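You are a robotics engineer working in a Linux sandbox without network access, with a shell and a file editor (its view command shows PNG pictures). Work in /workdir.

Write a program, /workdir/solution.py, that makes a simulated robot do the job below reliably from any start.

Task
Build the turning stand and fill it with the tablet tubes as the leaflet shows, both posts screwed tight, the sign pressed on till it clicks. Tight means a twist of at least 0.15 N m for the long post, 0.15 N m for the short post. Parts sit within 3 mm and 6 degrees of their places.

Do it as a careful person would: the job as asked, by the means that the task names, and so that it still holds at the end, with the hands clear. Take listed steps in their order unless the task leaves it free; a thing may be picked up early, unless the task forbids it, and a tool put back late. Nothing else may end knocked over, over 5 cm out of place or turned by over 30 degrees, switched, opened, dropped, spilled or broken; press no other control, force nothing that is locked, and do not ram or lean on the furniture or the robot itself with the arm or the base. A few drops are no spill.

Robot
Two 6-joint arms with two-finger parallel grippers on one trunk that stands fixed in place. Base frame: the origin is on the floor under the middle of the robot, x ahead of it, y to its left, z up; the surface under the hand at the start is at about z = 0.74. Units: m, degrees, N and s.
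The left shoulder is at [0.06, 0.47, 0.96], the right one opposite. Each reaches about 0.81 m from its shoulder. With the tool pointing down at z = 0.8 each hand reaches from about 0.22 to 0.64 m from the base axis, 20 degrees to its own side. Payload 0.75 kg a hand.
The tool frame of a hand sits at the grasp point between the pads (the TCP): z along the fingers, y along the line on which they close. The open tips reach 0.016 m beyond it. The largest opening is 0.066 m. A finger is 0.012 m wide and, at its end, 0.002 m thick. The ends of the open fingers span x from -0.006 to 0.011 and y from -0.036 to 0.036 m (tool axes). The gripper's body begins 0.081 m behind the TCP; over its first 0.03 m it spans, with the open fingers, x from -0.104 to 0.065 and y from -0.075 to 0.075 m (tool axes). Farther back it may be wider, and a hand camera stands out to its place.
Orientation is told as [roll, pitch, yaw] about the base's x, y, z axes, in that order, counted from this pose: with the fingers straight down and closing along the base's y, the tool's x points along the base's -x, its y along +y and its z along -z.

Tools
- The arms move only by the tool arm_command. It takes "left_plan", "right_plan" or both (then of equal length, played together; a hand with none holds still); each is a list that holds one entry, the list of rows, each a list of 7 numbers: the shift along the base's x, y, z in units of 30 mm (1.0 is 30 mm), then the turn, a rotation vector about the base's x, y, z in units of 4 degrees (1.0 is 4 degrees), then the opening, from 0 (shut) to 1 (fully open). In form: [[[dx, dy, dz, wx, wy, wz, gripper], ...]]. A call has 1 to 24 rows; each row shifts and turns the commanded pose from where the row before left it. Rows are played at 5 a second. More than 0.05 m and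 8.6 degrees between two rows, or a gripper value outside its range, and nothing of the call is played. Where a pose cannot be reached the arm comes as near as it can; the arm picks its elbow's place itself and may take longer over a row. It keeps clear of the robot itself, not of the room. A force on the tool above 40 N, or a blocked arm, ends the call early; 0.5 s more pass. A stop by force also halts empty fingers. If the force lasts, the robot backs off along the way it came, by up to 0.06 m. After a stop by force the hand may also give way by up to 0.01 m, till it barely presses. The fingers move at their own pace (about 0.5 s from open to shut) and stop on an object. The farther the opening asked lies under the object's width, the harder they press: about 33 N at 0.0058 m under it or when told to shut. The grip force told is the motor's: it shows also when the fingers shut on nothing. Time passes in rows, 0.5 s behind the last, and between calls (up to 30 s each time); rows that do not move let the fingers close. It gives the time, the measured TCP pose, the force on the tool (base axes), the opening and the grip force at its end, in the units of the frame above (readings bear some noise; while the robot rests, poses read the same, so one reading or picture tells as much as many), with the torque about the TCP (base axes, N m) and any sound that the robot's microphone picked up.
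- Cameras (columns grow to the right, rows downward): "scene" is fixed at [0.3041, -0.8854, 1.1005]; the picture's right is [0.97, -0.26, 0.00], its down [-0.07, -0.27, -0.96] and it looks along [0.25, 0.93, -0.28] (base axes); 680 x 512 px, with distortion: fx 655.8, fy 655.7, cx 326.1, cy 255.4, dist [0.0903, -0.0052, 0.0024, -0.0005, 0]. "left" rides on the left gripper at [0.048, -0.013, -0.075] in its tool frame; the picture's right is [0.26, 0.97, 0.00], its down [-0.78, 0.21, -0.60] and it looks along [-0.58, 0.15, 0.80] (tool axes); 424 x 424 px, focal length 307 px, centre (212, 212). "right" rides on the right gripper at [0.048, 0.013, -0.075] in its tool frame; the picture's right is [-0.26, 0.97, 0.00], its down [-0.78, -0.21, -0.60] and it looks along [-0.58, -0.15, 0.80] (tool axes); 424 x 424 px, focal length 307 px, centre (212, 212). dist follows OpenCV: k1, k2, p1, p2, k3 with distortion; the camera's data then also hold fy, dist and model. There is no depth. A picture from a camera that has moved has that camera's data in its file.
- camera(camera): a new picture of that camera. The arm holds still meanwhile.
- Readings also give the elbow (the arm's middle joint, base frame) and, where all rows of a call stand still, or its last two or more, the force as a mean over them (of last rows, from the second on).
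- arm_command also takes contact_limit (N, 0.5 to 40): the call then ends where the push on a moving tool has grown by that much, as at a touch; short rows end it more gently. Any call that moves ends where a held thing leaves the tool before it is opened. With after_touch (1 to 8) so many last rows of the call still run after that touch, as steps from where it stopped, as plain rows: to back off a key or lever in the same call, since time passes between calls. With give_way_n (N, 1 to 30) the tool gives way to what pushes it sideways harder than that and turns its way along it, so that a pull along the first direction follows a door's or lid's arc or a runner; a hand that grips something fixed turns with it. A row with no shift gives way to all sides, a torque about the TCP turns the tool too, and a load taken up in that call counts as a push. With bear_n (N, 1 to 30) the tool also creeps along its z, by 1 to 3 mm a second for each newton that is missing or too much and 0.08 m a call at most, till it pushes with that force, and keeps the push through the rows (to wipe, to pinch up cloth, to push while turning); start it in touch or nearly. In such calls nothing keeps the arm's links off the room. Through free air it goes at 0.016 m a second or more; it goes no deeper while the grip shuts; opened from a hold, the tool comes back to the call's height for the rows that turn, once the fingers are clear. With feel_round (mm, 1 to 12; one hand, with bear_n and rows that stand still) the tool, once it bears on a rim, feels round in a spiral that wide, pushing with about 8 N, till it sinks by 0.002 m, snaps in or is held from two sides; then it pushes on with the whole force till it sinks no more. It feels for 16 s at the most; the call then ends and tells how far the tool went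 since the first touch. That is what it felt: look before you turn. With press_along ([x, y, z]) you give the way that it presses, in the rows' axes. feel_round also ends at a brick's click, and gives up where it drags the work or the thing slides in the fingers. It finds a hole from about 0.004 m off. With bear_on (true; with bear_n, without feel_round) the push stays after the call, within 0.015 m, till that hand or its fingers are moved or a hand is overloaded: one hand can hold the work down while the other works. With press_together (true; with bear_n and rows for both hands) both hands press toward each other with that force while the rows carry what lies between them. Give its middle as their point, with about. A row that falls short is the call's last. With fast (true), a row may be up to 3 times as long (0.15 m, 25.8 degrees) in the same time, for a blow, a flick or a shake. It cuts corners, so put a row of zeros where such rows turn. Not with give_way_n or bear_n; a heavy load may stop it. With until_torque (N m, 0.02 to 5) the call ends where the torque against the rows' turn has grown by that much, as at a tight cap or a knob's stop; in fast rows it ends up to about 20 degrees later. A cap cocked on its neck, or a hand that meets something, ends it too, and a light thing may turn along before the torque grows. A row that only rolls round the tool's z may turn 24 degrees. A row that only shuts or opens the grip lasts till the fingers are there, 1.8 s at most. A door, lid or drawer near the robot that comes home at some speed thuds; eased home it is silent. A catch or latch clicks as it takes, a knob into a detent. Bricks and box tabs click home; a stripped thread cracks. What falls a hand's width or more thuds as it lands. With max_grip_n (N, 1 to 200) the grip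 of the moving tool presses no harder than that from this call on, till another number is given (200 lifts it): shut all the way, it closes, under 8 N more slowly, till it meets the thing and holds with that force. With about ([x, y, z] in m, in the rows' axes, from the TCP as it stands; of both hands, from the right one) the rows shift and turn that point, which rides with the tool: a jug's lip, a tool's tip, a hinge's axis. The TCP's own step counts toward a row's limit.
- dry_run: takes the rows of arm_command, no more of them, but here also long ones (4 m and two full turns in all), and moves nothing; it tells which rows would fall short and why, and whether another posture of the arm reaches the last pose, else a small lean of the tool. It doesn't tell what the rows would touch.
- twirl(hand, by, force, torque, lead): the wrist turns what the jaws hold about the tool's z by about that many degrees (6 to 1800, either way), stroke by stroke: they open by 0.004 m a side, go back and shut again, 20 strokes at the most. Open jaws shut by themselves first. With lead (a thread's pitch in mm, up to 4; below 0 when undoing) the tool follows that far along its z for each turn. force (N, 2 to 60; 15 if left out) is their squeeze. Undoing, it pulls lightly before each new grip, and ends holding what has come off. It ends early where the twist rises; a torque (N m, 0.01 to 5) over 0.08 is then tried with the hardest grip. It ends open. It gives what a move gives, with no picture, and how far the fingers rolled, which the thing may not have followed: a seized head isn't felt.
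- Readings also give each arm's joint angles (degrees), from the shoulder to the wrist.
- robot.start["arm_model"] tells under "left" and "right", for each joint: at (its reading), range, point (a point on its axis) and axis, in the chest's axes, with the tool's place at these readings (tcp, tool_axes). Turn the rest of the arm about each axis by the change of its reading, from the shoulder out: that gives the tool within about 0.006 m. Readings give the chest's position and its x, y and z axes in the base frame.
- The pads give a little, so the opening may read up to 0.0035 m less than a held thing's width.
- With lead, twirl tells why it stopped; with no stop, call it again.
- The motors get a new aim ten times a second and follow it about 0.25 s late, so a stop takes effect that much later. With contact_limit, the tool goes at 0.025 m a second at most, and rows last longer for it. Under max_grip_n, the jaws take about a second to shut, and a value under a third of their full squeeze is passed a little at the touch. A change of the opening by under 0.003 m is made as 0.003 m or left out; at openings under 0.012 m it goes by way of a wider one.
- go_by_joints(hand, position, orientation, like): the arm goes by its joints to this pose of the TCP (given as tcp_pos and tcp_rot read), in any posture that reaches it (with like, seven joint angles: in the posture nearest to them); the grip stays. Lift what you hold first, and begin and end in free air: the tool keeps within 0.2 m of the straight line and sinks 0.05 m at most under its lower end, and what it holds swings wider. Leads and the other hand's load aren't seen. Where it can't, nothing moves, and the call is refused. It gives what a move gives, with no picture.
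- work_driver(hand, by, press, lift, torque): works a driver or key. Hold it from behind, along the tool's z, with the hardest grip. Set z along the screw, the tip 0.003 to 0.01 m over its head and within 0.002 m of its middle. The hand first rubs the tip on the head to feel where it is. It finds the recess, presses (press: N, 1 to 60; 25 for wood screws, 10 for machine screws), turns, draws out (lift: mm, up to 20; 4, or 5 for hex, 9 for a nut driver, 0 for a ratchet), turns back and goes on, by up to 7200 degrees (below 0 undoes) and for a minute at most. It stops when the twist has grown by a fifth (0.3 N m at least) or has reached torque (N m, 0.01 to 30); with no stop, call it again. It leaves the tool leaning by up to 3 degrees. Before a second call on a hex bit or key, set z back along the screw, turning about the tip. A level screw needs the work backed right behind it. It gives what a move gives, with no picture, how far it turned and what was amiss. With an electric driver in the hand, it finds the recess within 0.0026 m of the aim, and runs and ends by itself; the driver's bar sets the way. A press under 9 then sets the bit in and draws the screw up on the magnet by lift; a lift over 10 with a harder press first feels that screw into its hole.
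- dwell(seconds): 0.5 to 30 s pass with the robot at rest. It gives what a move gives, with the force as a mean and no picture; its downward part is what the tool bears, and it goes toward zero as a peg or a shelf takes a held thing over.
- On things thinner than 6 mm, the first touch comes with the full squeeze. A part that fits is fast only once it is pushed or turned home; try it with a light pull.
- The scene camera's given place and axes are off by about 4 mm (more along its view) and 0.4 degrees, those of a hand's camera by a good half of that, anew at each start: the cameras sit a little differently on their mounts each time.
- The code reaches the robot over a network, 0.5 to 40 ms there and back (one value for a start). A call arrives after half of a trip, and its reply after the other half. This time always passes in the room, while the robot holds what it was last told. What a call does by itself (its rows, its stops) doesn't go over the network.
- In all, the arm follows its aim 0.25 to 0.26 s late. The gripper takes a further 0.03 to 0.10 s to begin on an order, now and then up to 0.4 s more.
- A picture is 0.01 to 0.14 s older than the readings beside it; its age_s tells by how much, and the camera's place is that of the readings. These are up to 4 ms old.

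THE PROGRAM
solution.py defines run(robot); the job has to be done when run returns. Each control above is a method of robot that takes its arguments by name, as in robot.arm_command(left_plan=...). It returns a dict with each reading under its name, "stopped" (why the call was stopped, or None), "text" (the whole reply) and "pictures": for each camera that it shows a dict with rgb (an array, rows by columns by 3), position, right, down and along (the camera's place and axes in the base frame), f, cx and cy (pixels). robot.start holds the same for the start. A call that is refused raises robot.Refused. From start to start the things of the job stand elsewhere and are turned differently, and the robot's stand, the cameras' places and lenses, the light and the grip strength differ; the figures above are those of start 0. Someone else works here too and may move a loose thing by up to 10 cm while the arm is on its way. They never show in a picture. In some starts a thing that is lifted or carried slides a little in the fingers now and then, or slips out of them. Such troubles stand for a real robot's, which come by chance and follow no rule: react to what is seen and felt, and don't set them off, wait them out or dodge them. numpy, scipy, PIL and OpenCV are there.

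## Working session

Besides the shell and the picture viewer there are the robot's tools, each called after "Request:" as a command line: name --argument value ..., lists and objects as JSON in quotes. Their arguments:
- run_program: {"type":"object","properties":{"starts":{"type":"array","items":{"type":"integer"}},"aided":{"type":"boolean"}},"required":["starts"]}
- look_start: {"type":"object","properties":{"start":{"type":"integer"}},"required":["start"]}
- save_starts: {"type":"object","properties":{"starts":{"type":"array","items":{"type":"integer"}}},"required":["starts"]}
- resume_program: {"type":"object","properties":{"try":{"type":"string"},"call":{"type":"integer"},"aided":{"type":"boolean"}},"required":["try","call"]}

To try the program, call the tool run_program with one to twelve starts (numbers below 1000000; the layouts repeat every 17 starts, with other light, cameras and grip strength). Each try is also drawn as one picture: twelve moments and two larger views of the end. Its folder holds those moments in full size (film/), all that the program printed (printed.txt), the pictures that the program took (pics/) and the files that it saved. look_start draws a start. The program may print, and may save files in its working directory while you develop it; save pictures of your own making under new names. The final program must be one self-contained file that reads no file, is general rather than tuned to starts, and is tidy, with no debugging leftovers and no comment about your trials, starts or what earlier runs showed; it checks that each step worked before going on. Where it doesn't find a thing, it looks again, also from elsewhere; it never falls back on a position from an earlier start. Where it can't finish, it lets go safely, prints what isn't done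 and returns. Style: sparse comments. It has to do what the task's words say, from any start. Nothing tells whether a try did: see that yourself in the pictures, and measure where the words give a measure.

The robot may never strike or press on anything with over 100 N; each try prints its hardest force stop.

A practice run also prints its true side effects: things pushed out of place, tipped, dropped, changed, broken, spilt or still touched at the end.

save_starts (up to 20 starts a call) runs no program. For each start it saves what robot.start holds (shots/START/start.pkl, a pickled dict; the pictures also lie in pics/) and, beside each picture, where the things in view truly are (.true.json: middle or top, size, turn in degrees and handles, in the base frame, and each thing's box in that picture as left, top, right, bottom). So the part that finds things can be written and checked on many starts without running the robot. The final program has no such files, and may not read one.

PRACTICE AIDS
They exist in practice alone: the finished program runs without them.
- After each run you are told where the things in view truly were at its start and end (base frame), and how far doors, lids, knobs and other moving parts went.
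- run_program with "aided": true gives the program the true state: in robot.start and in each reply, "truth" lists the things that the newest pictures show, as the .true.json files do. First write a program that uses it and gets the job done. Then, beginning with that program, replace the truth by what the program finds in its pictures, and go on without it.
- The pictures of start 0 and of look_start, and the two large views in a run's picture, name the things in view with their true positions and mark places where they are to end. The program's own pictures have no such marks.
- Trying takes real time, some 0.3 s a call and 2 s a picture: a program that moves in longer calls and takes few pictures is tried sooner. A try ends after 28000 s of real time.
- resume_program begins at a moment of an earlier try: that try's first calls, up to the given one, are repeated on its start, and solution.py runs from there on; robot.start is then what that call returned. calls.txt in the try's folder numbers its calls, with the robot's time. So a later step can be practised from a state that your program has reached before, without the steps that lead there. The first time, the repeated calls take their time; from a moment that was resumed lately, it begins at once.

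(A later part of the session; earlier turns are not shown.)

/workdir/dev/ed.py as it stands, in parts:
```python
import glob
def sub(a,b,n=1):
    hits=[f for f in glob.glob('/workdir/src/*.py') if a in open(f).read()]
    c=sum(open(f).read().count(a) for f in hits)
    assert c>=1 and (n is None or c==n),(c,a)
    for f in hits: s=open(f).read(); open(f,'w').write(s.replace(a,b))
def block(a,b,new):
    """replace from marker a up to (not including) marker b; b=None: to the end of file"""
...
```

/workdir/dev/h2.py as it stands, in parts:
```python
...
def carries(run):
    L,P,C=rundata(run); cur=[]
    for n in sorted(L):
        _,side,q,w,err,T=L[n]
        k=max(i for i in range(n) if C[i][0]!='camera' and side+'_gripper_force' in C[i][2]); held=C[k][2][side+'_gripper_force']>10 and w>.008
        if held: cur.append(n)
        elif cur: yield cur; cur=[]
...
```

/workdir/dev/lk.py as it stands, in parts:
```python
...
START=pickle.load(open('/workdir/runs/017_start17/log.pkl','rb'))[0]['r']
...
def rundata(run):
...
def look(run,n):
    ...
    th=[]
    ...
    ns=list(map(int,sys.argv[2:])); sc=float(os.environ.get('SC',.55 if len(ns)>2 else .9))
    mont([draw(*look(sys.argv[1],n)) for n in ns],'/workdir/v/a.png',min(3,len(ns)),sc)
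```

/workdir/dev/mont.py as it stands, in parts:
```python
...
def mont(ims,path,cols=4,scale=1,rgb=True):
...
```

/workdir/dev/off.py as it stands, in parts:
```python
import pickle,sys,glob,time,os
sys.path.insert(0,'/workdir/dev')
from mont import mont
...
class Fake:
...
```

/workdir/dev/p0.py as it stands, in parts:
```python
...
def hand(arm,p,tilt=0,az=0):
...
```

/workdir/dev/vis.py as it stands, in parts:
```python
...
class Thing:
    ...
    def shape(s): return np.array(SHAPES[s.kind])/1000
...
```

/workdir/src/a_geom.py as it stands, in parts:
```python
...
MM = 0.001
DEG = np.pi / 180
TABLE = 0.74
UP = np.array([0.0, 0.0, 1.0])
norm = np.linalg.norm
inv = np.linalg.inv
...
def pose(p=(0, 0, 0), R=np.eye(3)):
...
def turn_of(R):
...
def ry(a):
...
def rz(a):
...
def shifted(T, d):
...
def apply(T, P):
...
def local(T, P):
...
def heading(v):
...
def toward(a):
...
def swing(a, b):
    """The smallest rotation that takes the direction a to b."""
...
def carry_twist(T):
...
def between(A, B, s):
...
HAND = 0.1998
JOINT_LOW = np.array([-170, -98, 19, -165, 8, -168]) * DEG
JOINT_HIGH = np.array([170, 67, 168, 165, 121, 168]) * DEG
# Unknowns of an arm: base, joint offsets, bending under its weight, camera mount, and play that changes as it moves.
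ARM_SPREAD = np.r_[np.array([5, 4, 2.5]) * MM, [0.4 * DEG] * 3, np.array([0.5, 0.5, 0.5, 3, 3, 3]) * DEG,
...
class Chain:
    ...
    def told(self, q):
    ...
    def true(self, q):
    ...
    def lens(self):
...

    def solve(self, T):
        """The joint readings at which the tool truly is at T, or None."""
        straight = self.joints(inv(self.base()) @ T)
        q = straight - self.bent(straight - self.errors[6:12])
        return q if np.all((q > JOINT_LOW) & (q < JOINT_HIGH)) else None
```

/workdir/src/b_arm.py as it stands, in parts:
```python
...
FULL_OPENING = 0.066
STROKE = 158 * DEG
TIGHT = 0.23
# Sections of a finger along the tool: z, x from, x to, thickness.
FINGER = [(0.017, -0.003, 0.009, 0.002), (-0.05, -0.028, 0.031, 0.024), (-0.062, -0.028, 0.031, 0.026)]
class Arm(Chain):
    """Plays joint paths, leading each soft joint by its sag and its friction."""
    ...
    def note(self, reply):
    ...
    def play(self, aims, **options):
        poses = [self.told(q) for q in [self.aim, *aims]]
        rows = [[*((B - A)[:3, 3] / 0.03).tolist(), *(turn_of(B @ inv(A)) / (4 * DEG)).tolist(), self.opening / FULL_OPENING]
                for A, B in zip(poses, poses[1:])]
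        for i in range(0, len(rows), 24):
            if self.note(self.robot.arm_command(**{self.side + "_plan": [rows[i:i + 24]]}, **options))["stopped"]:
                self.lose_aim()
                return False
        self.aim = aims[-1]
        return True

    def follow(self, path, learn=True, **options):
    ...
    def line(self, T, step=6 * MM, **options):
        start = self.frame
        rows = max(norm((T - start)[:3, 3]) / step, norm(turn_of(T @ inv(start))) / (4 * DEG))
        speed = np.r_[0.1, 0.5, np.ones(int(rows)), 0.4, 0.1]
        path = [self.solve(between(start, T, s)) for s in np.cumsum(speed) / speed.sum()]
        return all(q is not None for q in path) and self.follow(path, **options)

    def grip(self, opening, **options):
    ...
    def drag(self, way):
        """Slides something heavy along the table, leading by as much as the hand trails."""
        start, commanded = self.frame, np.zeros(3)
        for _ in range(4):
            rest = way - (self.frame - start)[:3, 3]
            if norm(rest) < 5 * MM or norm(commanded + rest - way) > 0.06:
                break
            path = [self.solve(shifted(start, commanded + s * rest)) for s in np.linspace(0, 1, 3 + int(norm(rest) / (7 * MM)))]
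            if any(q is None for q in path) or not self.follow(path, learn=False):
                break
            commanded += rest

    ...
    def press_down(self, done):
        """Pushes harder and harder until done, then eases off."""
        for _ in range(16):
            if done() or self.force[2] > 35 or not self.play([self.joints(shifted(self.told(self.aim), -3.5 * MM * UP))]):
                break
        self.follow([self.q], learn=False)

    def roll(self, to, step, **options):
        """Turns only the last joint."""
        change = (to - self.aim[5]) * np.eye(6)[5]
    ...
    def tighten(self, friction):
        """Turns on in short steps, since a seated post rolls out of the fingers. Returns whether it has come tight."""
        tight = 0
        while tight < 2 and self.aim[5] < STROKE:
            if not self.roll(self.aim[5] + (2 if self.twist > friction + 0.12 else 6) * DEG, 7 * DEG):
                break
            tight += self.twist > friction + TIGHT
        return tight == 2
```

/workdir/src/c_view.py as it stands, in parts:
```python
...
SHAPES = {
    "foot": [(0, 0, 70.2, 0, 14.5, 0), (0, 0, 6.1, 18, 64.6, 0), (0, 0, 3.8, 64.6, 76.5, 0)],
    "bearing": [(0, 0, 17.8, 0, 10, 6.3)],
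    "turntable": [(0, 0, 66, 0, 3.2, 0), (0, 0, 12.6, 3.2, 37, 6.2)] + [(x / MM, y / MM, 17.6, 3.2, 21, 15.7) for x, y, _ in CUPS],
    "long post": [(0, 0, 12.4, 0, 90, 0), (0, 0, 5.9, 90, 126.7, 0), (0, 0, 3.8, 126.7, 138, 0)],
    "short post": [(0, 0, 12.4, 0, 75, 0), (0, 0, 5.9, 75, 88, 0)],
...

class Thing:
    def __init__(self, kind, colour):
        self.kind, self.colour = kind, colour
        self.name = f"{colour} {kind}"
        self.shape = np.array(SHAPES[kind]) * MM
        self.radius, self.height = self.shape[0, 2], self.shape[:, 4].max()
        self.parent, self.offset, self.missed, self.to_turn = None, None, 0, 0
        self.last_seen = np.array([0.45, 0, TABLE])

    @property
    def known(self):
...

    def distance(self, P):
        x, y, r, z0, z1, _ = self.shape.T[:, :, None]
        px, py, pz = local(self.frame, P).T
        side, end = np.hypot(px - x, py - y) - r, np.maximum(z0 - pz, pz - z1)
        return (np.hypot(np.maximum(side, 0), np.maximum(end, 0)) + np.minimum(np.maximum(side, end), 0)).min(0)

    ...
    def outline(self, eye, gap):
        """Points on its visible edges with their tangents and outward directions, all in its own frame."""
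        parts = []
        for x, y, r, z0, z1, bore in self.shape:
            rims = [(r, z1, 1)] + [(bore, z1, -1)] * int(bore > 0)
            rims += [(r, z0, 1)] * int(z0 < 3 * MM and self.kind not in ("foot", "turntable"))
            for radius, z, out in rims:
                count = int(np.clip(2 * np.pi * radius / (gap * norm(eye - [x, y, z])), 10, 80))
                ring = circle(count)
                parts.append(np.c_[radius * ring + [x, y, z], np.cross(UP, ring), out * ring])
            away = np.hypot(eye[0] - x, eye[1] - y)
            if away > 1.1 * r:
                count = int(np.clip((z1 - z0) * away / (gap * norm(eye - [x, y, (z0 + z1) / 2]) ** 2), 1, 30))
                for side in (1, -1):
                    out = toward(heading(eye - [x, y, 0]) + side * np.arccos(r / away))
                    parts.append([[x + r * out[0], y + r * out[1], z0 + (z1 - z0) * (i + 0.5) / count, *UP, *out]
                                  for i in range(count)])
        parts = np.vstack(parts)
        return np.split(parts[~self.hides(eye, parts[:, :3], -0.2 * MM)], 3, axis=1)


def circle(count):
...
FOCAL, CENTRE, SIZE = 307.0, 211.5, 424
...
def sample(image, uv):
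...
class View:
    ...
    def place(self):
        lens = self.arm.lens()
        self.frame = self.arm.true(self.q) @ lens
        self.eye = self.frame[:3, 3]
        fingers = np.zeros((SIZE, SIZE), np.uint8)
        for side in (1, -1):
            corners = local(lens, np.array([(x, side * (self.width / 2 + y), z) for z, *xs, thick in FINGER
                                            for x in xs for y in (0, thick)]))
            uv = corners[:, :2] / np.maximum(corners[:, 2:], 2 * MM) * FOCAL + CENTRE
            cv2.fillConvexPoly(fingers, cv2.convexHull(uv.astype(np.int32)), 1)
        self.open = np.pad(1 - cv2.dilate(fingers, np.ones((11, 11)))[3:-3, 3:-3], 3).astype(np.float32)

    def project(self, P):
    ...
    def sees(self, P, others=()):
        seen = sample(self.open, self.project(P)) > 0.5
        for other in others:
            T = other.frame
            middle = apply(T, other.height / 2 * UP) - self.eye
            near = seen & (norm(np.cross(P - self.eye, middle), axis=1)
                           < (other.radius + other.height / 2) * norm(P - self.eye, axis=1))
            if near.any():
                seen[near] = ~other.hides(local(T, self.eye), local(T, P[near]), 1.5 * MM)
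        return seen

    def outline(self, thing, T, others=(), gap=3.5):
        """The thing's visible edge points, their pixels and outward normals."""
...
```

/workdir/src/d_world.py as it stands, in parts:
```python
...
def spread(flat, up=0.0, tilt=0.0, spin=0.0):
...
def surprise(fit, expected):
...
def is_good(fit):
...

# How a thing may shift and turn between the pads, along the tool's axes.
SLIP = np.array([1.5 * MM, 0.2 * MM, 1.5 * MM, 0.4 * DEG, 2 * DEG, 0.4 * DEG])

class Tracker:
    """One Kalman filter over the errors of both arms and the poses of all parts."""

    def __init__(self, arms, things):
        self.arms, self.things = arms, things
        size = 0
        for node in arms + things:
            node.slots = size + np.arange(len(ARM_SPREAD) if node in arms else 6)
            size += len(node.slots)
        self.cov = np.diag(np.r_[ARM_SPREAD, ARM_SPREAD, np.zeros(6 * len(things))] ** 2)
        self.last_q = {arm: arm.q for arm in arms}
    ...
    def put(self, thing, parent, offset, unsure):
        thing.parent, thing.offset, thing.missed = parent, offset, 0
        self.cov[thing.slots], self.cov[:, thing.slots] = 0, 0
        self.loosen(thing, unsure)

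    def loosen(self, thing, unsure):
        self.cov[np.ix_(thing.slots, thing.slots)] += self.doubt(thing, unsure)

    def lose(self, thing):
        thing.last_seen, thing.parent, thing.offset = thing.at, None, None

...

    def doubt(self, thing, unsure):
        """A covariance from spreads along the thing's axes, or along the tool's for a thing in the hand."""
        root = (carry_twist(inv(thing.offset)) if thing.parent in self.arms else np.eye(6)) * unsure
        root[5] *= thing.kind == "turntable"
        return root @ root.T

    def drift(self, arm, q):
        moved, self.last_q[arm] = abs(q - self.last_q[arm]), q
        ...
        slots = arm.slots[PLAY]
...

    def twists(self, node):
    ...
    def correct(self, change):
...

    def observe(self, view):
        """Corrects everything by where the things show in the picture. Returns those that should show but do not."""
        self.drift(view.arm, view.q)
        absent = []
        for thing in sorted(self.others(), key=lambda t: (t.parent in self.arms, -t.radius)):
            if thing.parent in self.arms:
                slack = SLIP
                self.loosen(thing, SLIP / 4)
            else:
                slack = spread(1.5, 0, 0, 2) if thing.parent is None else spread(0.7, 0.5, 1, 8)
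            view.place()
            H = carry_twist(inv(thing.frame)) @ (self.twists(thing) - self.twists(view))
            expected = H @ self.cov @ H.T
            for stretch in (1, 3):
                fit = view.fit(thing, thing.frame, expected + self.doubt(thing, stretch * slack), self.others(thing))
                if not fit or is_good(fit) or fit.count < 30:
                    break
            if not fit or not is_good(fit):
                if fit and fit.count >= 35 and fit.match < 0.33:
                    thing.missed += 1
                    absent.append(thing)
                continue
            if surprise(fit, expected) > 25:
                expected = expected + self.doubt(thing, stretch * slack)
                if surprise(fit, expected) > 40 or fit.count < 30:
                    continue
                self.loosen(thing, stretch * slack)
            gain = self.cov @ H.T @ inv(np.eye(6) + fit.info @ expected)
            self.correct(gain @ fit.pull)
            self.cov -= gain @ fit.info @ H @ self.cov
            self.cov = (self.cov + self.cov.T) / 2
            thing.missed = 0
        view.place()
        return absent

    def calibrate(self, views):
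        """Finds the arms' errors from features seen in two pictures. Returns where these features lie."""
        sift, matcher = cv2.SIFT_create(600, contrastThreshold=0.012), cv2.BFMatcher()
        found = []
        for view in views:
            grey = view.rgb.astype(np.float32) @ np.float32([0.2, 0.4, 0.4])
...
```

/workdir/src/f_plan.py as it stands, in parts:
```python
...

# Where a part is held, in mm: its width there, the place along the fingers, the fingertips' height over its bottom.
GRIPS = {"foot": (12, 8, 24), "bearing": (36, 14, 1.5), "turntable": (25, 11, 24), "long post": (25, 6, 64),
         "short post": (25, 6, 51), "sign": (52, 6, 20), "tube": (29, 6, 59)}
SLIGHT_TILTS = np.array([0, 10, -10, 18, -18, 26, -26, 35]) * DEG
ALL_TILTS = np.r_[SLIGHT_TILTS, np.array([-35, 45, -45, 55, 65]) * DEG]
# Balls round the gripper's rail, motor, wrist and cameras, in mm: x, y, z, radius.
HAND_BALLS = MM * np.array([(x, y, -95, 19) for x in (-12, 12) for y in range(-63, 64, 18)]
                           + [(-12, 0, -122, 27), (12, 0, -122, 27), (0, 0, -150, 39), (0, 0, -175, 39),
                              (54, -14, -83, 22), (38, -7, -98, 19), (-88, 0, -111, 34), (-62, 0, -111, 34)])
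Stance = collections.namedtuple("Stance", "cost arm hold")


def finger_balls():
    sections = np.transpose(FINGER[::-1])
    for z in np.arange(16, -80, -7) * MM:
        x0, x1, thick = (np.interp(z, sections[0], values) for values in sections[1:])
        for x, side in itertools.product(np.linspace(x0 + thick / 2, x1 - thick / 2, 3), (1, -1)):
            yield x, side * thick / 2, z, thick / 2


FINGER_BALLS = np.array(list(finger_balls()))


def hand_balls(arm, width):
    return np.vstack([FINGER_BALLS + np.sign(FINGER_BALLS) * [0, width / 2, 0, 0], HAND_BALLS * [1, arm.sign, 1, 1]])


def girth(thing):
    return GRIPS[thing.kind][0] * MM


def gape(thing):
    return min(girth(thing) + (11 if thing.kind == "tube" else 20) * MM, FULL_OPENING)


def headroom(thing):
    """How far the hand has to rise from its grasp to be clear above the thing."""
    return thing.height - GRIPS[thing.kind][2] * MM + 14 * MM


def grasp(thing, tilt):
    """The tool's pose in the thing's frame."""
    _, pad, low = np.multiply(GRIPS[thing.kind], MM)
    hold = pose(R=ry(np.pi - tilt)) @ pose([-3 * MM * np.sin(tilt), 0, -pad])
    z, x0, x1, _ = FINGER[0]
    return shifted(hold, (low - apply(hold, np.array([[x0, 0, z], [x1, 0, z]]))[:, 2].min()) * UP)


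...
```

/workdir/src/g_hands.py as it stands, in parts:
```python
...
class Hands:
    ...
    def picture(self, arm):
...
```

```bash
cd /workdir; cp -r src /tmp/src_020; cat > /tmp/e.py <<'EOF'
import sys; sys.path.insert(0,'/workdir/dev')
from ed import *
# ---- kinematics
sub('''JOINT_LOW = np.array([-170, -98, 19, -165, 8, -168]) * DEG
JOINT_HIGH = np.array([170, 67, 168, 165, 121, 168]) * DEG
''','''# Plans keep within these limits; corrections may use the reserve beyond them.
JOINT_LOW = np.array([-170, -98, 19, -165, 8, -168]) * DEG
JOINT_HIGH = np.array([170, 67, 168, 165, 121, 168]) * DEG
RESERVE = np.array([3, 2, 6, 5, 3, 4]) * DEG
''')
sub('''    def solve(self, T):''','''    def solve(self, T, reserve=0):''')
sub('''np.all((q > JOINT_LOW) & (q < JOINT_HIGH))''','''np.all((q > JOINT_LOW - reserve) & (q < JOINT_HIGH + reserve))''')
# ---- arm
sub('''TIGHT = 0.23
''','''TIGHT, FIRM = 0.19, 0.27
''')
sub('''        poses = [self.told(q) for q in [self.aim, *aims]]
''','''        run_up = np.linspace(self.aim, aims[0], 2 + int(abs(aims[0] - self.aim) @ [1, 1, 1, 0.5, 0.5, 0.5] / (3.3 * DEG)))
        poses = [self.told(q) for q in [*run_up, *aims[1:]]]
''')
sub('''        path = [self.solve(between(start, T, s)) for s in np.cumsum(speed) / speed.sum()]
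        return all(q is not None for q in path) and self.follow(path, **options)
''','''        return self.through([between(start, T, s) for s in np.cumsum(speed) / speed.sum()], **options)

    def through(self, poses, **options):
        path = [self.solve(T, RESERVE) for T in poses]
        return path[-1] is not None and self.follow([q for q in path if q is not None], **options)

    def relax(self):
        self.follow([self.q], learn=False)
''')
sub('''norm(commanded + rest - way) > 0.06:
                break
            path = [self.solve(shifted(start, commanded + s * rest)) for s in np.linspace(0, 1, 3 + int(norm(rest) / (7 * MM)))]
            if any(q is None for q in path) or not self.follow(path, learn=False):
''','''norm(commanded + rest - way) > 0.1:
                break
            shares = np.linspace(0, 1, 3 + int(norm(rest) / (7 * MM)))
            if not self.through([shifted(start, commanded + s * rest) for s in shares], learn=False):
''')
sub('''                break
        self.follow([self.q], learn=False)

    def roll''','''                break
        self.relax()

    def roll''')
block('''        tight = 0
        while tight < 2''',None,'''        twists = [0, 0, 0]
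        while np.mean(twists[-3:]) < FIRM and np.greater(twists, 0.15).sum() < 12:
            if self.aim[5] > STROKE or not self.roll(self.aim[5] + (2 if twists[-1] > 0.12 else 6) * DEG, 7 * DEG):
                return False
            twists.append(self.twist - friction)
        return np.convolve(twists, np.ones(3) / 3).max() > TIGHT
''')
# ---- things
sub('''# Where a part is held, in mm: its width there, the place along the fingers, the fingertips' height over its bottom.
GRIPS = {"foot": (12, 8, 24), "bearing": (36, 14, 1.5), "turntable": (25, 11, 24), "long post": (25, 6, 64),
         "short post": (25, 6, 51), "sign": (52, 6, 20), "tube": (29, 6, 59)}
''','')
block('''

class Thing:''','''    def distance(self, P):
        x, y, r''','''# Where a part is held, in mm: its width there, the place along the fingers, the fingertips' height over its bottom.
GRIPS = {"foot": (12, 8, 24), "bearing": (36, 14, 1.5), "turntable": (25, 11, 24), "long post": (25, 6, 64),
         "short post": (25, 6, 51), "sign": (52, 6, 20), "tube": (29, 6, 58)}


class Thing:
    def __init__(self, kind, colour, offset=None):
        self.kind, self.colour = kind, colour
        self.name = f"{colour} {kind}"
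        self.shape = np.array(SHAPES[kind]) * MM
        self.radius, self.length, self.height = self.shape[0, 2], self.shape[0, 4], self.shape[:, 4].max()
        self.girth, self.pad, self.tips = np.multiply(GRIPS[kind], MM)
        self.gape = min(self.girth + (11 if kind == "tube" else 20) * MM, FULL_OPENING)
        self.parent, self.offset = None, offset
        self.missed, self.confirmed, self.fast = 0, False, False
        self.last_seen = np.array([0.45, 0, TABLE])

    @property
    def known(self):
        return self.offset is not None

    @property
    def held(self):
        return isinstance(self.parent, Arm)

    @property
    def frame(self):
        return self.offset if self.parent is None else self.parent.frame @ self.offset

    @property
    def at(self):
        return self.frame[:3, 3]

    @property
    def middle(self):
        return apply(self.frame, self.length / 2 * UP)

    @property
    def lying(self):
        return self.frame[2, 2] < 0.7

    @property
    def headroom(self):
        """How far the hand has to rise from its grasp to be clear above it."""
        return (2 * self.radius if self.lying else self.height - self.tips) + 14 * MM

    def resting(self, middle, angle=0.0, lying=False):
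        """A pose on the table."""
        if lying:
            return pose([*middle[:2], TABLE + self.radius], rz(angle) @ ry(np.pi / 2)) @ pose(-self.length / 2 * UP)
        return pose([*middle[:2], TABLE], rz(angle))

    def doubt(self, unsure):
        """A covariance from spreads along upright axes, or along the tool's for a thing in the hand."""
        axes = (inv(self.offset) @ pose(self.pad * UP) if self.held
                else inv(self.frame) @ pose(self.middle if self.lying else self.at))
        root = carry_twist(axes) * unsure
        root[5] *= self.kind == "turntable"
        return root @ root.T

''')
import re,glob
for f in glob.glob('/workdir/src/*.py'):
    s=open(f).read()
    s=re.sub(r'def (girth|gape|headroom)\(thing\):\n(    .*\n)+\n\n','',s)
    s=re.sub(r'(?<![\w.])(?<!def )(girth|gape|headroom)\((\w+)\)',r'\2.\1',s)
    open(f,'w').write(s)
sub('''    _, pad, low = np.multiply(GRIPS[thing.kind], MM)
    hold = pose(R=ry(np.pi - tilt)) @ pose([-3 * MM * np.sin(tilt), 0, -pad])''','''    hold = pose(R=ry(np.pi - tilt)) @ pose([-3 * MM * np.sin(tilt), 0, -thing.pad])''')
sub('(low - apply(hold','(thing.tips - apply(hold')
# ---- tracker
block('# How a thing may shift and turn','\n\nclass Tracker','''# How a thing may shift and turn between the pads, along the tool's axes: as they shut, at a bump, as it slides.
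PINCH = np.array([0.5 * MM, 0.35 * MM, 0.7 * MM, 0.4 * DEG, 0.6 * DEG, 0.4 * DEG])
BUMP = np.array([0.2 * MM, 0.1 * MM, 0.4 * MM, 0.2 * DEG, 1.2 * DEG, 0.2 * DEG])
SLIDE = np.array([1.5 * MM, 0.2 * MM, 1.5 * MM, 0.4 * DEG, 3 * DEG, 0.4 * DEG])
''')
sub('''        thing.parent, thing.offset, thing.missed = parent, offset, 0
''','''        thing.parent, thing.offset, thing.missed, thing.confirmed = parent, offset, 0, False
''')
sub('+= self.doubt(thing, unsure)','+= thing.doubt(unsure)')
sub('thing.last_seen, thing.parent, thing.offset = thing.at, None, None','thing.last_seen, thing.parent, thing.offset = thing.middle, None, None')
block('    def doubt(self, thing, unsure):','    def drift','')
block('    def observe(self, view):','    def calibrate','''    def observe(self, view):
        """Corrects everything by where the things show in the picture. Returns those that should show but do not."""
        self.drift(view.arm, view.q)
        absent = []
        for thing in sorted(self.others(), key=lambda t: (t.held, -t.radius)):
            view.place()
            if thing.held:
                self.notice_slide(view, thing)
            fit = self.update(view, thing)
            if fit and fit.count >= 35 and fit.match < 0.33:
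                thing.missed += 1
                absent.append(thing)
        view.place()
        return absent

    def relation(self, view, thing):
        """How the thing's pose before the camera depends on the unknowns, and its covariance."""
        H = carry_twist(inv(thing.frame)) @ (self.twists(thing) - self.twists(view))
        return H, H @ self.cov @ H.T

    def update(self, view, thing):
        H, expected = self.relation(view, thing)
        slack = spread(0) if thing.held else spread(1.5, 0, 0, 2) if thing.parent is None else spread(0.7, 0.5, 1, 8)
        for stretch in (1, 3):
            fit = view.fit(thing, thing.frame, expected + thing.doubt(stretch * slack), self.others(thing))
            if not fit or is_good(fit) or fit.count < 30:
                break
        if not fit or not is_good(fit):
            return fit
        if surprise(fit, expected) > 25:
            expected = expected + thing.doubt(stretch * slack)
            if surprise(fit, expected) > 40 or fit.count < 30:
                return fit
            self.loosen(thing, stretch * slack)
        gain = self.cov @ H.T @ inv(np.eye(6) + fit.info @ expected)
        self.correct(gain @ fit.pull)
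        self.cov -= gain @ fit.info @ H @ self.cov
        self.cov = (self.cov + self.cov.T) / 2
        thing.missed = 0
        thing.confirmed |= fit.count >= 30 and fit.match > 0.5
        return fit

    def notice_slide(self, view, thing):
        """Moves a held thing only where it matches much better, since edges behind it can mimic its own."""
        expected, others = self.relation(view, thing)[1], self.others(thing)
        still = view.fit(thing, thing.frame, expected, others)
        pinch = view.arm.frame @ pose(thing.pad * UP)
        guesses = ([shifted(thing.frame, -d * MM * UP) for d in range(-3, 22, 3)]
                   + [pinch @ pose(R=ry(a * DEG)) @ inv(pinch) @ thing.frame for a in (-20, -13, -6, 6, 13, 20)])
        fits = filter(None, (view.fit(thing, T, expected + thing.doubt(SLIDE), others) for T in guesses))
        if still and still.match < 0.7:
            best = max(fits, key=lambda fit: fit.match, default=still)
            if best.match > 1.15 * still.match + 0.07:
                thing.offset = inv(view.arm.frame) @ best.frame
                self.loosen(thing, SLIDE)

''')
EOF
python3 /tmp/e.py; cd dev; cat > h4.py <<'EOF'
from h2 import *
# replays the in-hand tracking of each carry
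for run in sys.argv[1:]:
    L,P,C=rundata(run); N=sorted(L); E=[]
    for ns in carries(run):
        n0=N[N.index(ns[0])-1]; v,th=look(run,n0); a=v.arm
        if L[ns[0]][1]!=a.side or C[n0+1][2].get(a.side+'_gripper_force',0)<10: continue
        i=min(range(len(th)),key=lambda i:norm(apply(th[i].frame,th[i].tips*UP)-apply(a.frame,.017*UP))); t=th[i]
        a.note(C[n0+1][2]); off=inv(a.frame)@t.frame; pinch=apply(off,local(t.frame,apply(a.frame,t.pad*UP))[2]*UP)
        off=pose(pinch*[1,0,1],swing(off[:3,2],off[:3,2]*[1,0,1]))@pose(-pinch)@off
        b=Arm(Fake(START),'left'); w=Tracker([a,b],[t]); w.cov*=.003; w.put(t,a,off,PINCH); out=[]; odd=0
        for n in ns:
            u,th=look(run,n)
            if u.arm.side!=a.side: continue
            a.q,a.width,a.errors=u.arm.q,u.arm.width,u.arm.errors.copy(); u.arm=a; u.place(); o0=t.offset.copy()
            w.notice_slide(u,t); slid=not np.allclose(o0,t.offset); f=w.update(u,t)
            d=(inv(off)@t.offset); tr=[x for x in C[n][2]['truth'] if t.kind in x['name']]
            x=min(tr,key=lambda x:norm(t.middle-x['centre'])) if tr else dict(tilt=-1)
            tl=np.arccos(min(1,t.frame[2,2]))/DEG; odd|=slid or abs(tl-x['tilt'])>1.3 and tr!=[]
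            if tr and x['tilt']<6: E.append(tl-x['tilt'])
            out.append('%s%.0f z%.0f %.1f/%d'%('*'*slid,100*f.match,d[2,3]/MM,tl,x['tilt']))
        if odd: print(run[-2:],ns[0],t.kind[:5],' | '.join(out[:16]))
    print(run,'tilt rms',np.std(E).round(2))
EOF
python3 h4.py 020_start{19,25,17} > /tmp/a.txt & python3 h4.py 020_start{28,33,18} > /tmp/b.txt; wait; cat /tmp/a.txt /tmp/b.txt
```

```text
19 140 beari 92 z0 0.5/1 | 91 z0 0.2/0 | 84 z0 0.3/0 | 83 z0 0.1/0 | 64 z1 0.4/2
19 320 tube 87 z0 0.8/1 | 81 z0 1.0/2 | 86 z0 0.5/2 | 85 z0 0.8/2 | 83 z0 1.7/3 | 82 z0 1.9/3 | 79 z0 1.5/1 | 82 z0 1.5/1
19 356 tube *76 z-16 0.7/0 | 62 z-16 1.9/2 | *65 z-13 1.0/0 | 63 z-13 3.5/3 | *62 z-14 3.0/3 | *62 z-13 3.3/3 | *54 z-13 3.9/4 | 66 z-13 0.9/0 | *71 z-13 6.8/7
19 512 turnt 62 z0 0.8/1 | 62 z0 0.3/0 | 59 z0 0.4/0 | 60 z0 0.3/0 | *56 z-0 3.7/2 | 53 z-0 3.2/1 | 55 z-0 1.8/0 | 51 z-0 0.6/2
19 683 tube 85 z0 0.2/1 | 84 z0 0.7/2 | 75 z0 0.3/2 | 79 z0 1.9/4 | 77 z0 2.7/5 | 78 z0 3.0/5 | 78 z0 2.9/5 | 76 z0 3.2/5 | 72 z0 3.6/2
19 808 tube *80 z-16 0.5/1 | 76 z-16 1.4/1 | 63 z-17 1.9/1 | *78 z-16 1.0/1 | *76 z-14 1.4/1 | 75 z-14 2.7/3 | *80 z-15 2.2/2 | 87 z-15 2.6/2 | 87 z-15 1.3/1
020_start19 tilt rms 0.8
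25 75 beari 90 z-0 0.3/0 | 85 z-0 0.4/0 | 85 z-0 0.3/0 | 85 z-0 0.3/0 | *52 z-0 4.8/5
25 256 tube 78 z0 0.4/0 | 70 z-0 0.2/0 | 82 z-0 0.2/1 | 81 z-0 0.1/1 | 83 z-1 1.6/2 | 82 z-1 0.4/1 | 82 z-1 2.0/3 | 82 z-1 1.9/2 | 84 z-1 3.5/4 | 84 z-1 4.9/5 | 82 z-1 6.8/7 | 77 z-1 8.4/9 | *68 z-1 8.8/9 | 66 z-1 8.9/9 | 68 z-1 13.6/14 | 62 z-1 17.3/18
020_start25 tilt rms 0.43
17 541 tube 79 z0 0.5/0 | 69 z-0 0.7/1 | 71 z-0 0.6/1 | *72 z-1 3.4/2
020_start17 tilt rms 0.57
28 519 tube 93 z0 0.1/0 | 89 z0 0.3/0 | 87 z0 1.5/2 | 88 z0 1.4/2 | 86 z0 1.3/1 | 86 z0 2.1/2 | 85 z0 2.7/3 | 86 z0 2.6/2 | 87 z0 3.3/3 | 89 z0 4.5/4 | 88 z0 5.8/6 | 88 z0 5.5/5 | 84 z0 4.8/6 | 80 z0 6.0/7 | 82 z0 3.5/5 | 84 z0 4.9/6
28 716 tube 83 z-0 1.0/1 | 71 z-0 0.6/1 | *87 z5 22.2/1 | 88 z5 22.8/1 | 86 z6 22.9/1
020_start28 tilt rms 3.84
33 70 beari 79 z0 0.7/1 | 90 z-0 0.3/0 | 93 z-0 0.3/0 | 91 z-0 0.2/0 | 93 z-0 0.1/0 | *88 z-0 5.0/5 | 91 z-0 5.5/6 | 92 z-0 0.2/0 | *68 z-1 20.7/7 | *67 z3 6.8/7 | *70 z3 6.7/7
33 291 tube 80 z0 0.3/0 | 73 z0 0.9/1 | 78 z1 4.2/5 | 78 z1 4.5/5 | 80 z1 5.2/6 | 80 z1 5.3/6 | 80 z1 4.3/5 | *88 z3 4.9/7 | 87 z3 5.5/6 | 88 z3 5.9/6 | 87 z3 6.0/6 | 84 z3 6.0/7 | 86 z3 6.5/5 | 86 z3 6.3/6 | 85 z3 5.4/7 | 86 z3 5.8/6
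33 393 tube 74 z-1 0.4/2 | 70 z-1 0.9/2 | 79 z-1 0.9/2 | 68 z-1 0.8/2
33 444 tube *76 z-8 0.9/1 | 82 z-9 0.1/1 | 75 z-9 0.5/0 | 71 z-9 0.4/0 | *73 z-7 3.1/2 | 72 z-7 1.2/0 | 57 z-7 2.6/2
33 790 tube 87 z0 0.8/0 | 71 z0 1.1/2 | 50 z0 1.2/2 | *62 z5 24.2/2 | 31 z5 24.9/2
33 865 tube 88 z0 0.9/0 | 81 z0 0.9/2 | 80 z0 0.4/1 | 77 z0 0.4/1 | 78 z0 1.0/2 | 77 z0 1.0/2 | 79 z0 1.0/2 | 79 z0 0.8/2 | *77 z1 4.0/5 | 77 z1 2.8/4 | 79 z1 0.9/2 | 73 z1 0.9/2
020_start33 tilt rms 3.3
18 247 tube 93 z-0 0.2/0 | *91 z-2 0.6/2 | 91 z-3 1.9/1 | 89 z-3 1.7/1 | 91 z-3 2.0/1
18 320 tube 84 z-0 0.5/0 | *92 z1 17.4/2 | 91 z2 19.3/0 | 92 z2 19.2/1 | 91 z2 19.7/0
18 489 tube 87 z-0 0.2/0 | *91 z7 23.0/1 | 81 z7 24.1/1 | 85 z7 24.5/1
18 510 tube 84 z-0 0.7/1 | *82 z-4 1.6/1 | 68 z-4 0.4/1 | 61 z-4 0.4/1 | 48 z-4 0.1/1
18 535 tube 85 z-0 0.6/0 | *83 z-4 0.8/1 | 80 z-4 0.4/1 | 67 z-4 0.1/1
18 589 sign 78 z-0 0.9/-1 | 72 z-0 0.6/-1 | 70 z-0 0.6/-1 | *69 z-1 0.2/-1 | 71 z-1 0.6/-1 | 67 z-1 0.6/-1 | 72 z-1 0.4/-1 | 72 z-1 0.4/-1 | 70 z-1 0.5/-1 | 71 z-1 0.3/-1 | 60 z-1 0.2/-1
020_start18 tilt rms 6.13
```

```bash
cd /workdir/dev; cat > h5.py <<'EOF'
from h2 import *
ims=[]
for arg in sys.argv[1:]:
    run,n=arg.split('#'); n=int(n); L,P,C=rundata(run); N=sorted(L); i0=N.index(n)
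    v,th=look(run,N[i0-1]); a=v.arm
    t=min(th,key=lambda t:norm(apply(t.frame,t.tips*UP)-apply(a.frame,.017*UP))); off=inv(a.frame)@t.frame
    for m in N[i0-1:i0+3]:
        v,_=look(run,m); T=v.arm.frame@off
        if m==N[i0-1]: c=np.clip(v.project(apply(T,.07*UP)),85,338).astype(int)
        k=2.4; im=cv2.resize(np.clip(v.rgb[c[1]-85:c[1]+85,c[0]-85:c[0]+85]*1.6,0,255).astype(np.uint8),None,fx=k,fy=k,interpolation=cv2.INTER_CUBIC)
        for u in v.outline(t,T,[],5)[1]: cv2.circle(im,tuple(np.rint((u-c+85+.5)*k-.5).astype(int)),1,(0,255,0),-1)
        ims.append(im)
mont(ims,'/workdir/v/a.png',4)
EOF
python3 h5.py 020_start19#683 020_start18#510 020_start33#790
```

```text
(no output)
```

View /workdir/v/a.png

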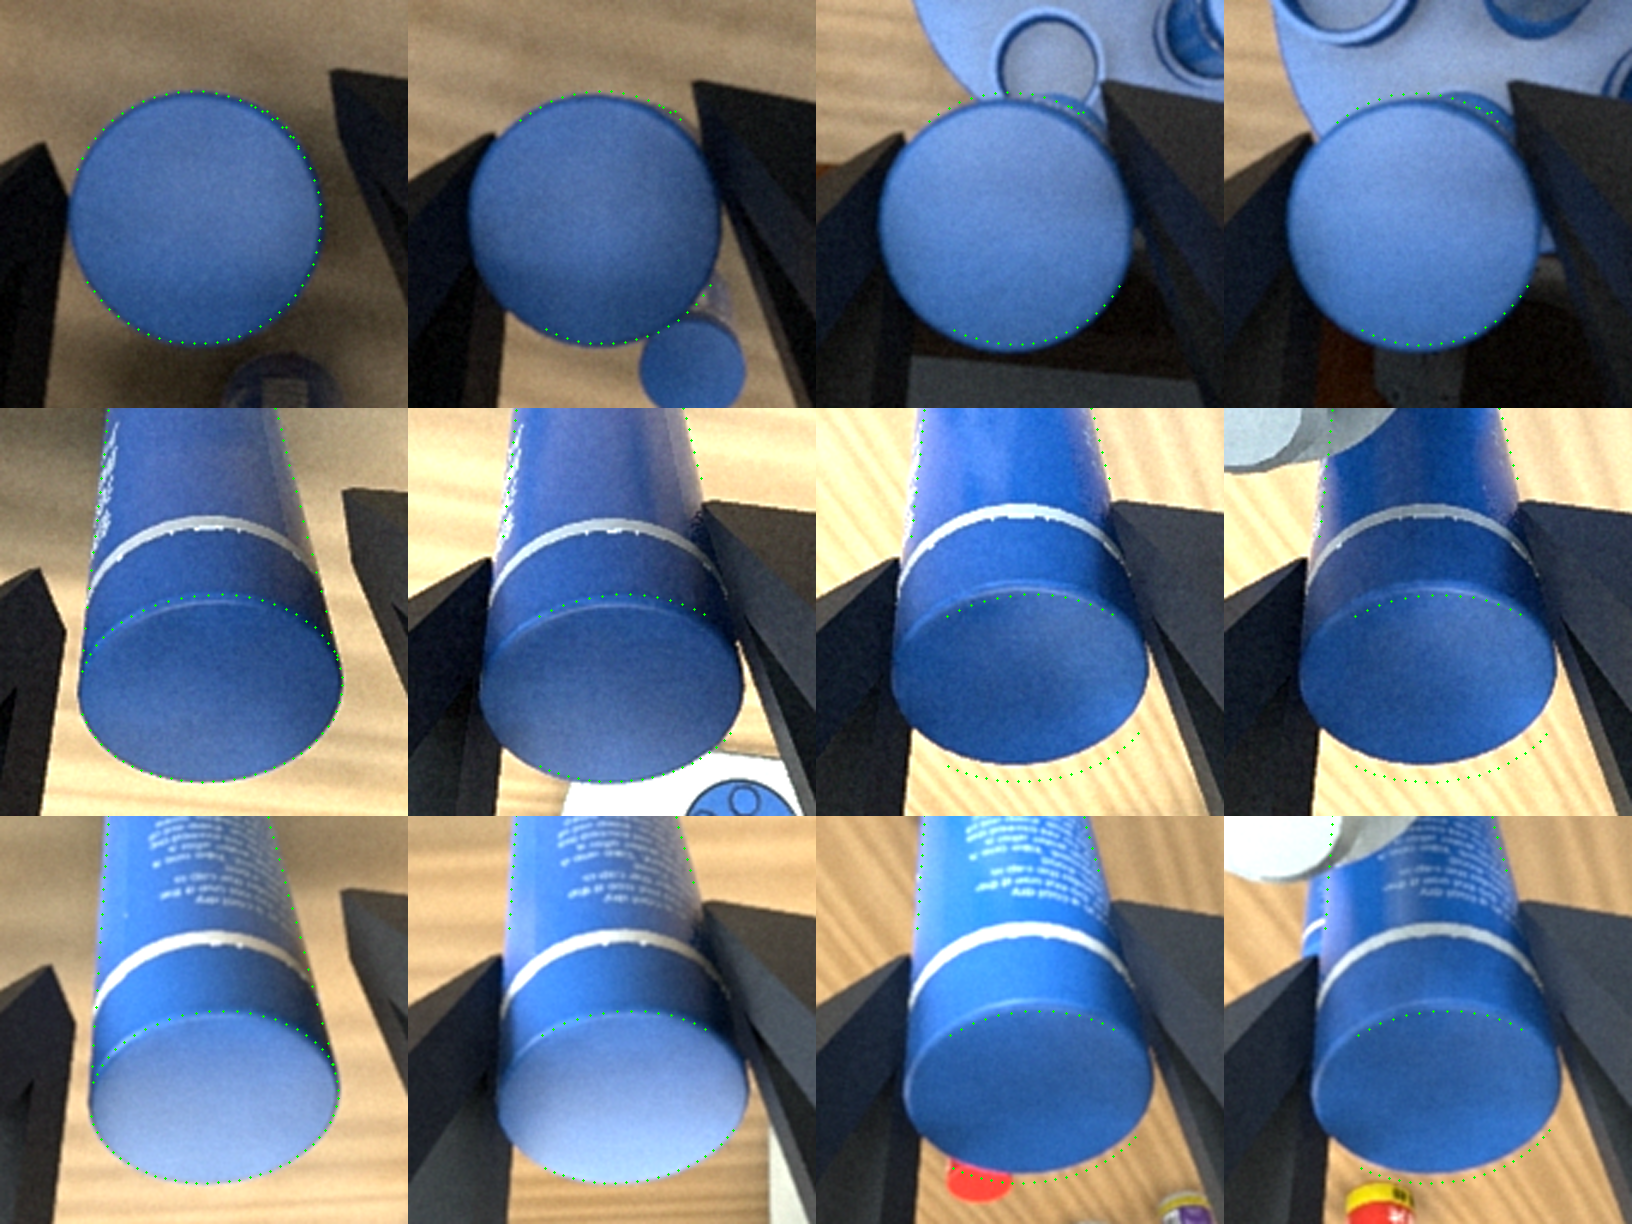

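```bash
cd /workdir/dev; cat > h6.py <<'EOF'
from h2 import *
Z=np.arange(58,80,.25); R=[]
for run in ['020_start17','020_start18','020_start33']:
    L,P,C=rundata(run); N=sorted(L)
    for ns in carries(run):
        v,th=look(run,N[N.index(ns[0])-1]); a=v.arm
        t=min(th,key=lambda t:norm(apply(t.frame,t.tips*UP)-apply(a.frame,.017*UP)))
        e=local(t.frame,v.eye)
        if t.kind!='tube' or np.hypot(*e[:2])<.045: continue
        p=np.mean([sample(v.linear[...,1],v.project(apply(t.frame,14.2*MM*toward(heading(e)+b)+Z[:,None]*MM*UP))) for b in np.linspace(-.5,.5,9)],0)
        p=(p-p.min())/np.ptp(p); k=np.flatnonzero(p>.5); R.append((Z[k[0]],Z[k[-1]],np.hypot(*e[:2])/MM))
R=np.array(R); print(R[np.argsort(R[:,2])].T)
EOF
python3 h6.py
```

```text
[[  69.75   71.25   71.25   70.75   70.75   71.50   71.00   70.75   71.00   71.25   70.75   58.25   71.00   71.00   71.25   61.00   70.50   71.25   71.25   71.00   71.00   58.25   68.25]
 [  72.25   73.25   73.25   72.75   72.75   73.25   72.75   72.75   73.00   73.25   72.75   72.75   72.75   72.75   73.00   72.75   72.50   73.00   73.25   73.00   72.75   72.75   74.75]
 [  49.24   56.85   56.99   61.24   61.87   64.78   65.70   69.53   70.14   70.48   70.53   72.85   76.79   77.46   77.77   78.20   78.28   80.05   83.39   84.17   84.49   86.44  179.33]]
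```

```bash
cd /workdir; cat > /tmp/e.py <<'EOF'
import sys; sys.path.insert(0,'/workdir/dev')
from ed import *
sub('''            for radius, z, out in rims:
''','''            away = np.hypot(eye[0] - x, eye[1] - y)
            if self.kind == "tube" and np.ptp(BAND) * FOCAL * (away - r) > 1.2 * norm(eye - BAND[0] * UP) ** 2:
                rims += [(r, BAND[0], 1), (r, BAND[1], -1)]
            for radius, z, out in rims:
''')
sub('''            away = np.hypot(eye[0] - x, eye[1] - y)
            if away > 1.1 * r:''','''            if away > 1.1 * r:''')
sub('''# Where a part is held, in mm''','''# The white band under a tube's cap.
BAND = 70.9 * MM, 73.05 * MM
# Where a part is held, in mm''')
sub('''        lens = self.arm.lens()
        self.frame = self.arm.true(self.q) @ lens
''','''        self.tool, lens = self.arm.true(self.q), self.arm.lens()
        self.frame = self.tool @ lens
''')
sub('''        seen = sample(self.open, self.project(P)) > 0.5
''','''        uv = self.project(P)
        between_pads = abs(local(self.tool, P)[:, 1]) < self.width / 2 + 1.5 * MM
        seen = (sample(self.open, uv) > 0.5) | (between_pads & (self.width > 0.02) & (abs(uv - CENTRE).max(1) < CENTRE - 3))
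''')
sub('''as they shut, at a bump, as it slides.''','''as they shut, on the way, as it slides.''')
sub('''BUMP = np.array([0.2 * MM, 0.1 * MM, 0.4 * MM, 0.2 * DEG, 1.2 * DEG, 0.2 * DEG])''','''SHAKE = np.array([0.5 * MM, 0.1 * MM, 1.0 * MM, 0.2 * DEG, 1.2 * DEG, 0.2 * DEG])''')
block('''        pinch = view.arm.frame @ pose(thing.pad * UP)''','''                thing.offset = inv(view.arm.frame) @ best.frame''','''        if still and still.match < 0.62:
            pinch = view.tool @ pose(thing.pad * UP)
            guesses = [shifted(thing.frame, -d * MM * UP) for d in range(-3, 22, 3)]
            guesses += [pinch @ pose(R=ry(a * DEG)) @ inv(pinch) @ thing.frame for a in (-20, -13, -6, 6, 13, 20)]
            fits = filter(None, (view.fit(thing, T, expected + thing.doubt(SLIDE), others) for T in guesses))

            def merit(fit):
                return fit.match - 0.5 * norm(turn_of(fit.frame @ inv(thing.frame)))

            best = max(fits, key=merit, default=still)
            if merit(best) > still.match + 0.07:
''')
sub('inv(view.arm.frame) @ best.frame','inv(view.tool) @ best.frame')
EOF
python3 /tmp/e.py; cd dev; python3 - <<'EOF'
s=open('h4.py').read()
s=s.replace("            w.notice_slide(u,t);","""            if norm((a.frame-last)[:3,3])>.03 or n in bumps: w.loosen(t,SHAKE)
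            last=a.frame
            w.notice_slide(u,t);""").replace("out=[]; odd=0","out=[]; odd=0; last=a.frame").replace("E=[]\n","""E=[]; M=[]
    G=open(f'/workdir/runs/{run}/log.txt').read().split('\\n'); bumps={int(b.split()[1][1:]) for a,b in zip(G,G[1:]) if 'look' in b and ('line err' in a or 'sank' in a)}
""").replace("            out.append(","            if t.kind=='tube': M.append(f.match)\n            out.append(").replace("np.std(E).round(2)","np.std(E).round(2),np.percentile(M,[2,10,50])")
open('h4.py','w').write(s)
EOF
python3 h4.py 020_start{19,25,17} > /tmp/a.txt & python3 h4.py 020_start{28,33,18} > /tmp/b.txt; wait; cat /tmp/a.txt /tmp/b.txt
```

```text
19 320 tube 80 z0 1.0/1 | 84 z0 0.3/2 | 85 z-0 1.3/2 | 84 z-0 1.5/2 | 84 z-0 1.3/3 | 85 z-0 1.2/3 | 84 z-0 4.7/1 | 81 z-0 4.6/1
19 356 tube *71 z-14 0.5/0 | 71 z-14 1.7/2 | 68 z-14 0.7/0 | 65 z-14 3.1/3 | *67 z-14 3.2/3 | 61 z-14 2.1/3 | 59 z-14 3.2/4 | 64 z-13 0.6/0 | *65 z-13 6.9/7
19 512 turnt 60 z0 0.8/1 | 60 z0 0.3/0 | 57 z0 0.4/0 | 58 z0 0.3/0 | *60 z0 2.3/2 | 61 z0 1.3/1 | 61 z0 0.1/0 | 58 z1 1.6/2
19 683 tube 78 z0 1.3/1 | 76 z0 1.6/2 | 75 z0 1.3/2 | 76 z0 0.4/4 | 77 z0 0.6/5 | 78 z0 0.4/5 | 76 z-0 0.6/5 | 77 z-0 1.4/5 | 84 z-0 1.0/2
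19 808 tube *73 z-16 0.9/1 | 72 z-16 0.6/1 | 68 z-16 0.8/1 | 59 z-16 2.4/1 | *70 z-14 1.0/1 | 69 z-14 1.4/3 | 64 z-14 2.4/2 | 75 z-15 2.5/2 | 75 z-15 1.3/1
020_start19 tilt rms 1.14 [ 0.59  0.63  0.71]
25 75 beari 84 z-0 0.3/0 | 79 z-0 0.4/0 | 81 z-0 0.3/0 | 81 z-0 0.3/0 | 54 z-0 3.6/5
020_start25 tilt rms 0.44 [ 0.58  0.64  0.73]
17 389 tube 74 z0 1.3/1 | 76 z0 0.8/1 | 75 z-0 0.1/1 | 73 z-0 0.2/1 | 71 z0 0.4/2
17 640 tube 73 z0 1.4/0 | 77 z0 1.3/2 | 72 z0 0.3/1 | 67 z0 0.5/1
020_start17 tilt rms 0.62 [ 0.67  0.71  0.76]
28 188 tube 75 z1 0.1/0 | 74 z1 1.1/2 | 80 z1 0.8/1 | 73 z1 0.5/2
28 519 tube 85 z0 0.2/0 | 85 z0 0.8/0 | 80 z0 1.3/2 | 81 z0 1.1/2 | 80 z0 2.4/1 | 82 z0 3.1/2 | 80 z0 3.3/3 | 82 z1 4.1/2 | 82 z0 4.6/3 | 84 z0 6.0/4 | 85 z0 7.3/6 | 83 z0 7.1/5 | 81 z1 6.4/6 | 86 z1 7.1/7 | 84 z1 4.6/5 | 85 z1 6.1/6
020_start28 tilt rms 0.67 [ 0.70  0.73  0.80]
33 70 beari 76 z0 0.6/1 | 88 z-0 0.3/0 | 91 z-0 0.3/0 | 89 z-0 0.2/0 | 90 z-0 0.2/0 | 86 z-0 4.3/5 | 89 z-0 5.6/6 | 88 z-0 0.2/0 | 68 z-0 1.3/7 | 70 z3 7.0/7 | *75 z3 6.7/7
33 367 tube 72 z0 0.4/0 | 75 z1 1.2/2 | 75 z1 1.6/2 | 67 z1 0.6/2
33 393 tube 64 z-2 0.2/2 | *73 z-6 2.0/2 | 79 z-6 1.8/2 | 78 z-6 2.3/2
33 444 tube *72 z-7 0.8/1 | 81 z-7 0.3/1 | 76 z-7 0.9/0 | 74 z-7 0.8/0 | 66 z-7 0.6/2 | *75 z-7 0.6/0 | 70 z-6 2.9/2
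33 759 tube 82 z0 0.5/0 | 82 z0 0.6/1 | 79 z0 1.0/1 | 77 z0 1.4/3 | 76 z0 0.9/2 | 68 z0 1.0/2
33 790 tube 78 z0 0.3/0 | 80 z-1 1.5/2 | 69 z-1 0.7/2 | 68 z-1 1.0/2 | 35 z-1 1.7/2
020_start33 tilt rms 0.63 [ 0.65  0.71  0.76]
18 93 turnt 54 z-0 1.3/0 | 57 z-0 1.1/0 | 55 z0 0.1/0 | 52 z0 0.1/0
18 589 sign 68 z-0 1.0/-1 | 63 z-0 0.6/-1 | 61 z-0 0.4/-1 | *63 z-1 1.9/-1 | 65 z-1 2.5/-1 | 63 z-1 2.6/-1 | 65 z-1 1.6/-1 | 65 z-1 2.1/-1 | 64 z-1 2.5/-1 | 65 z-1 2.1/-1 | 63 z-1 0.8/-1
020_start18 tilt rms 0.52 [ 0.66  0.70  0.77]
```

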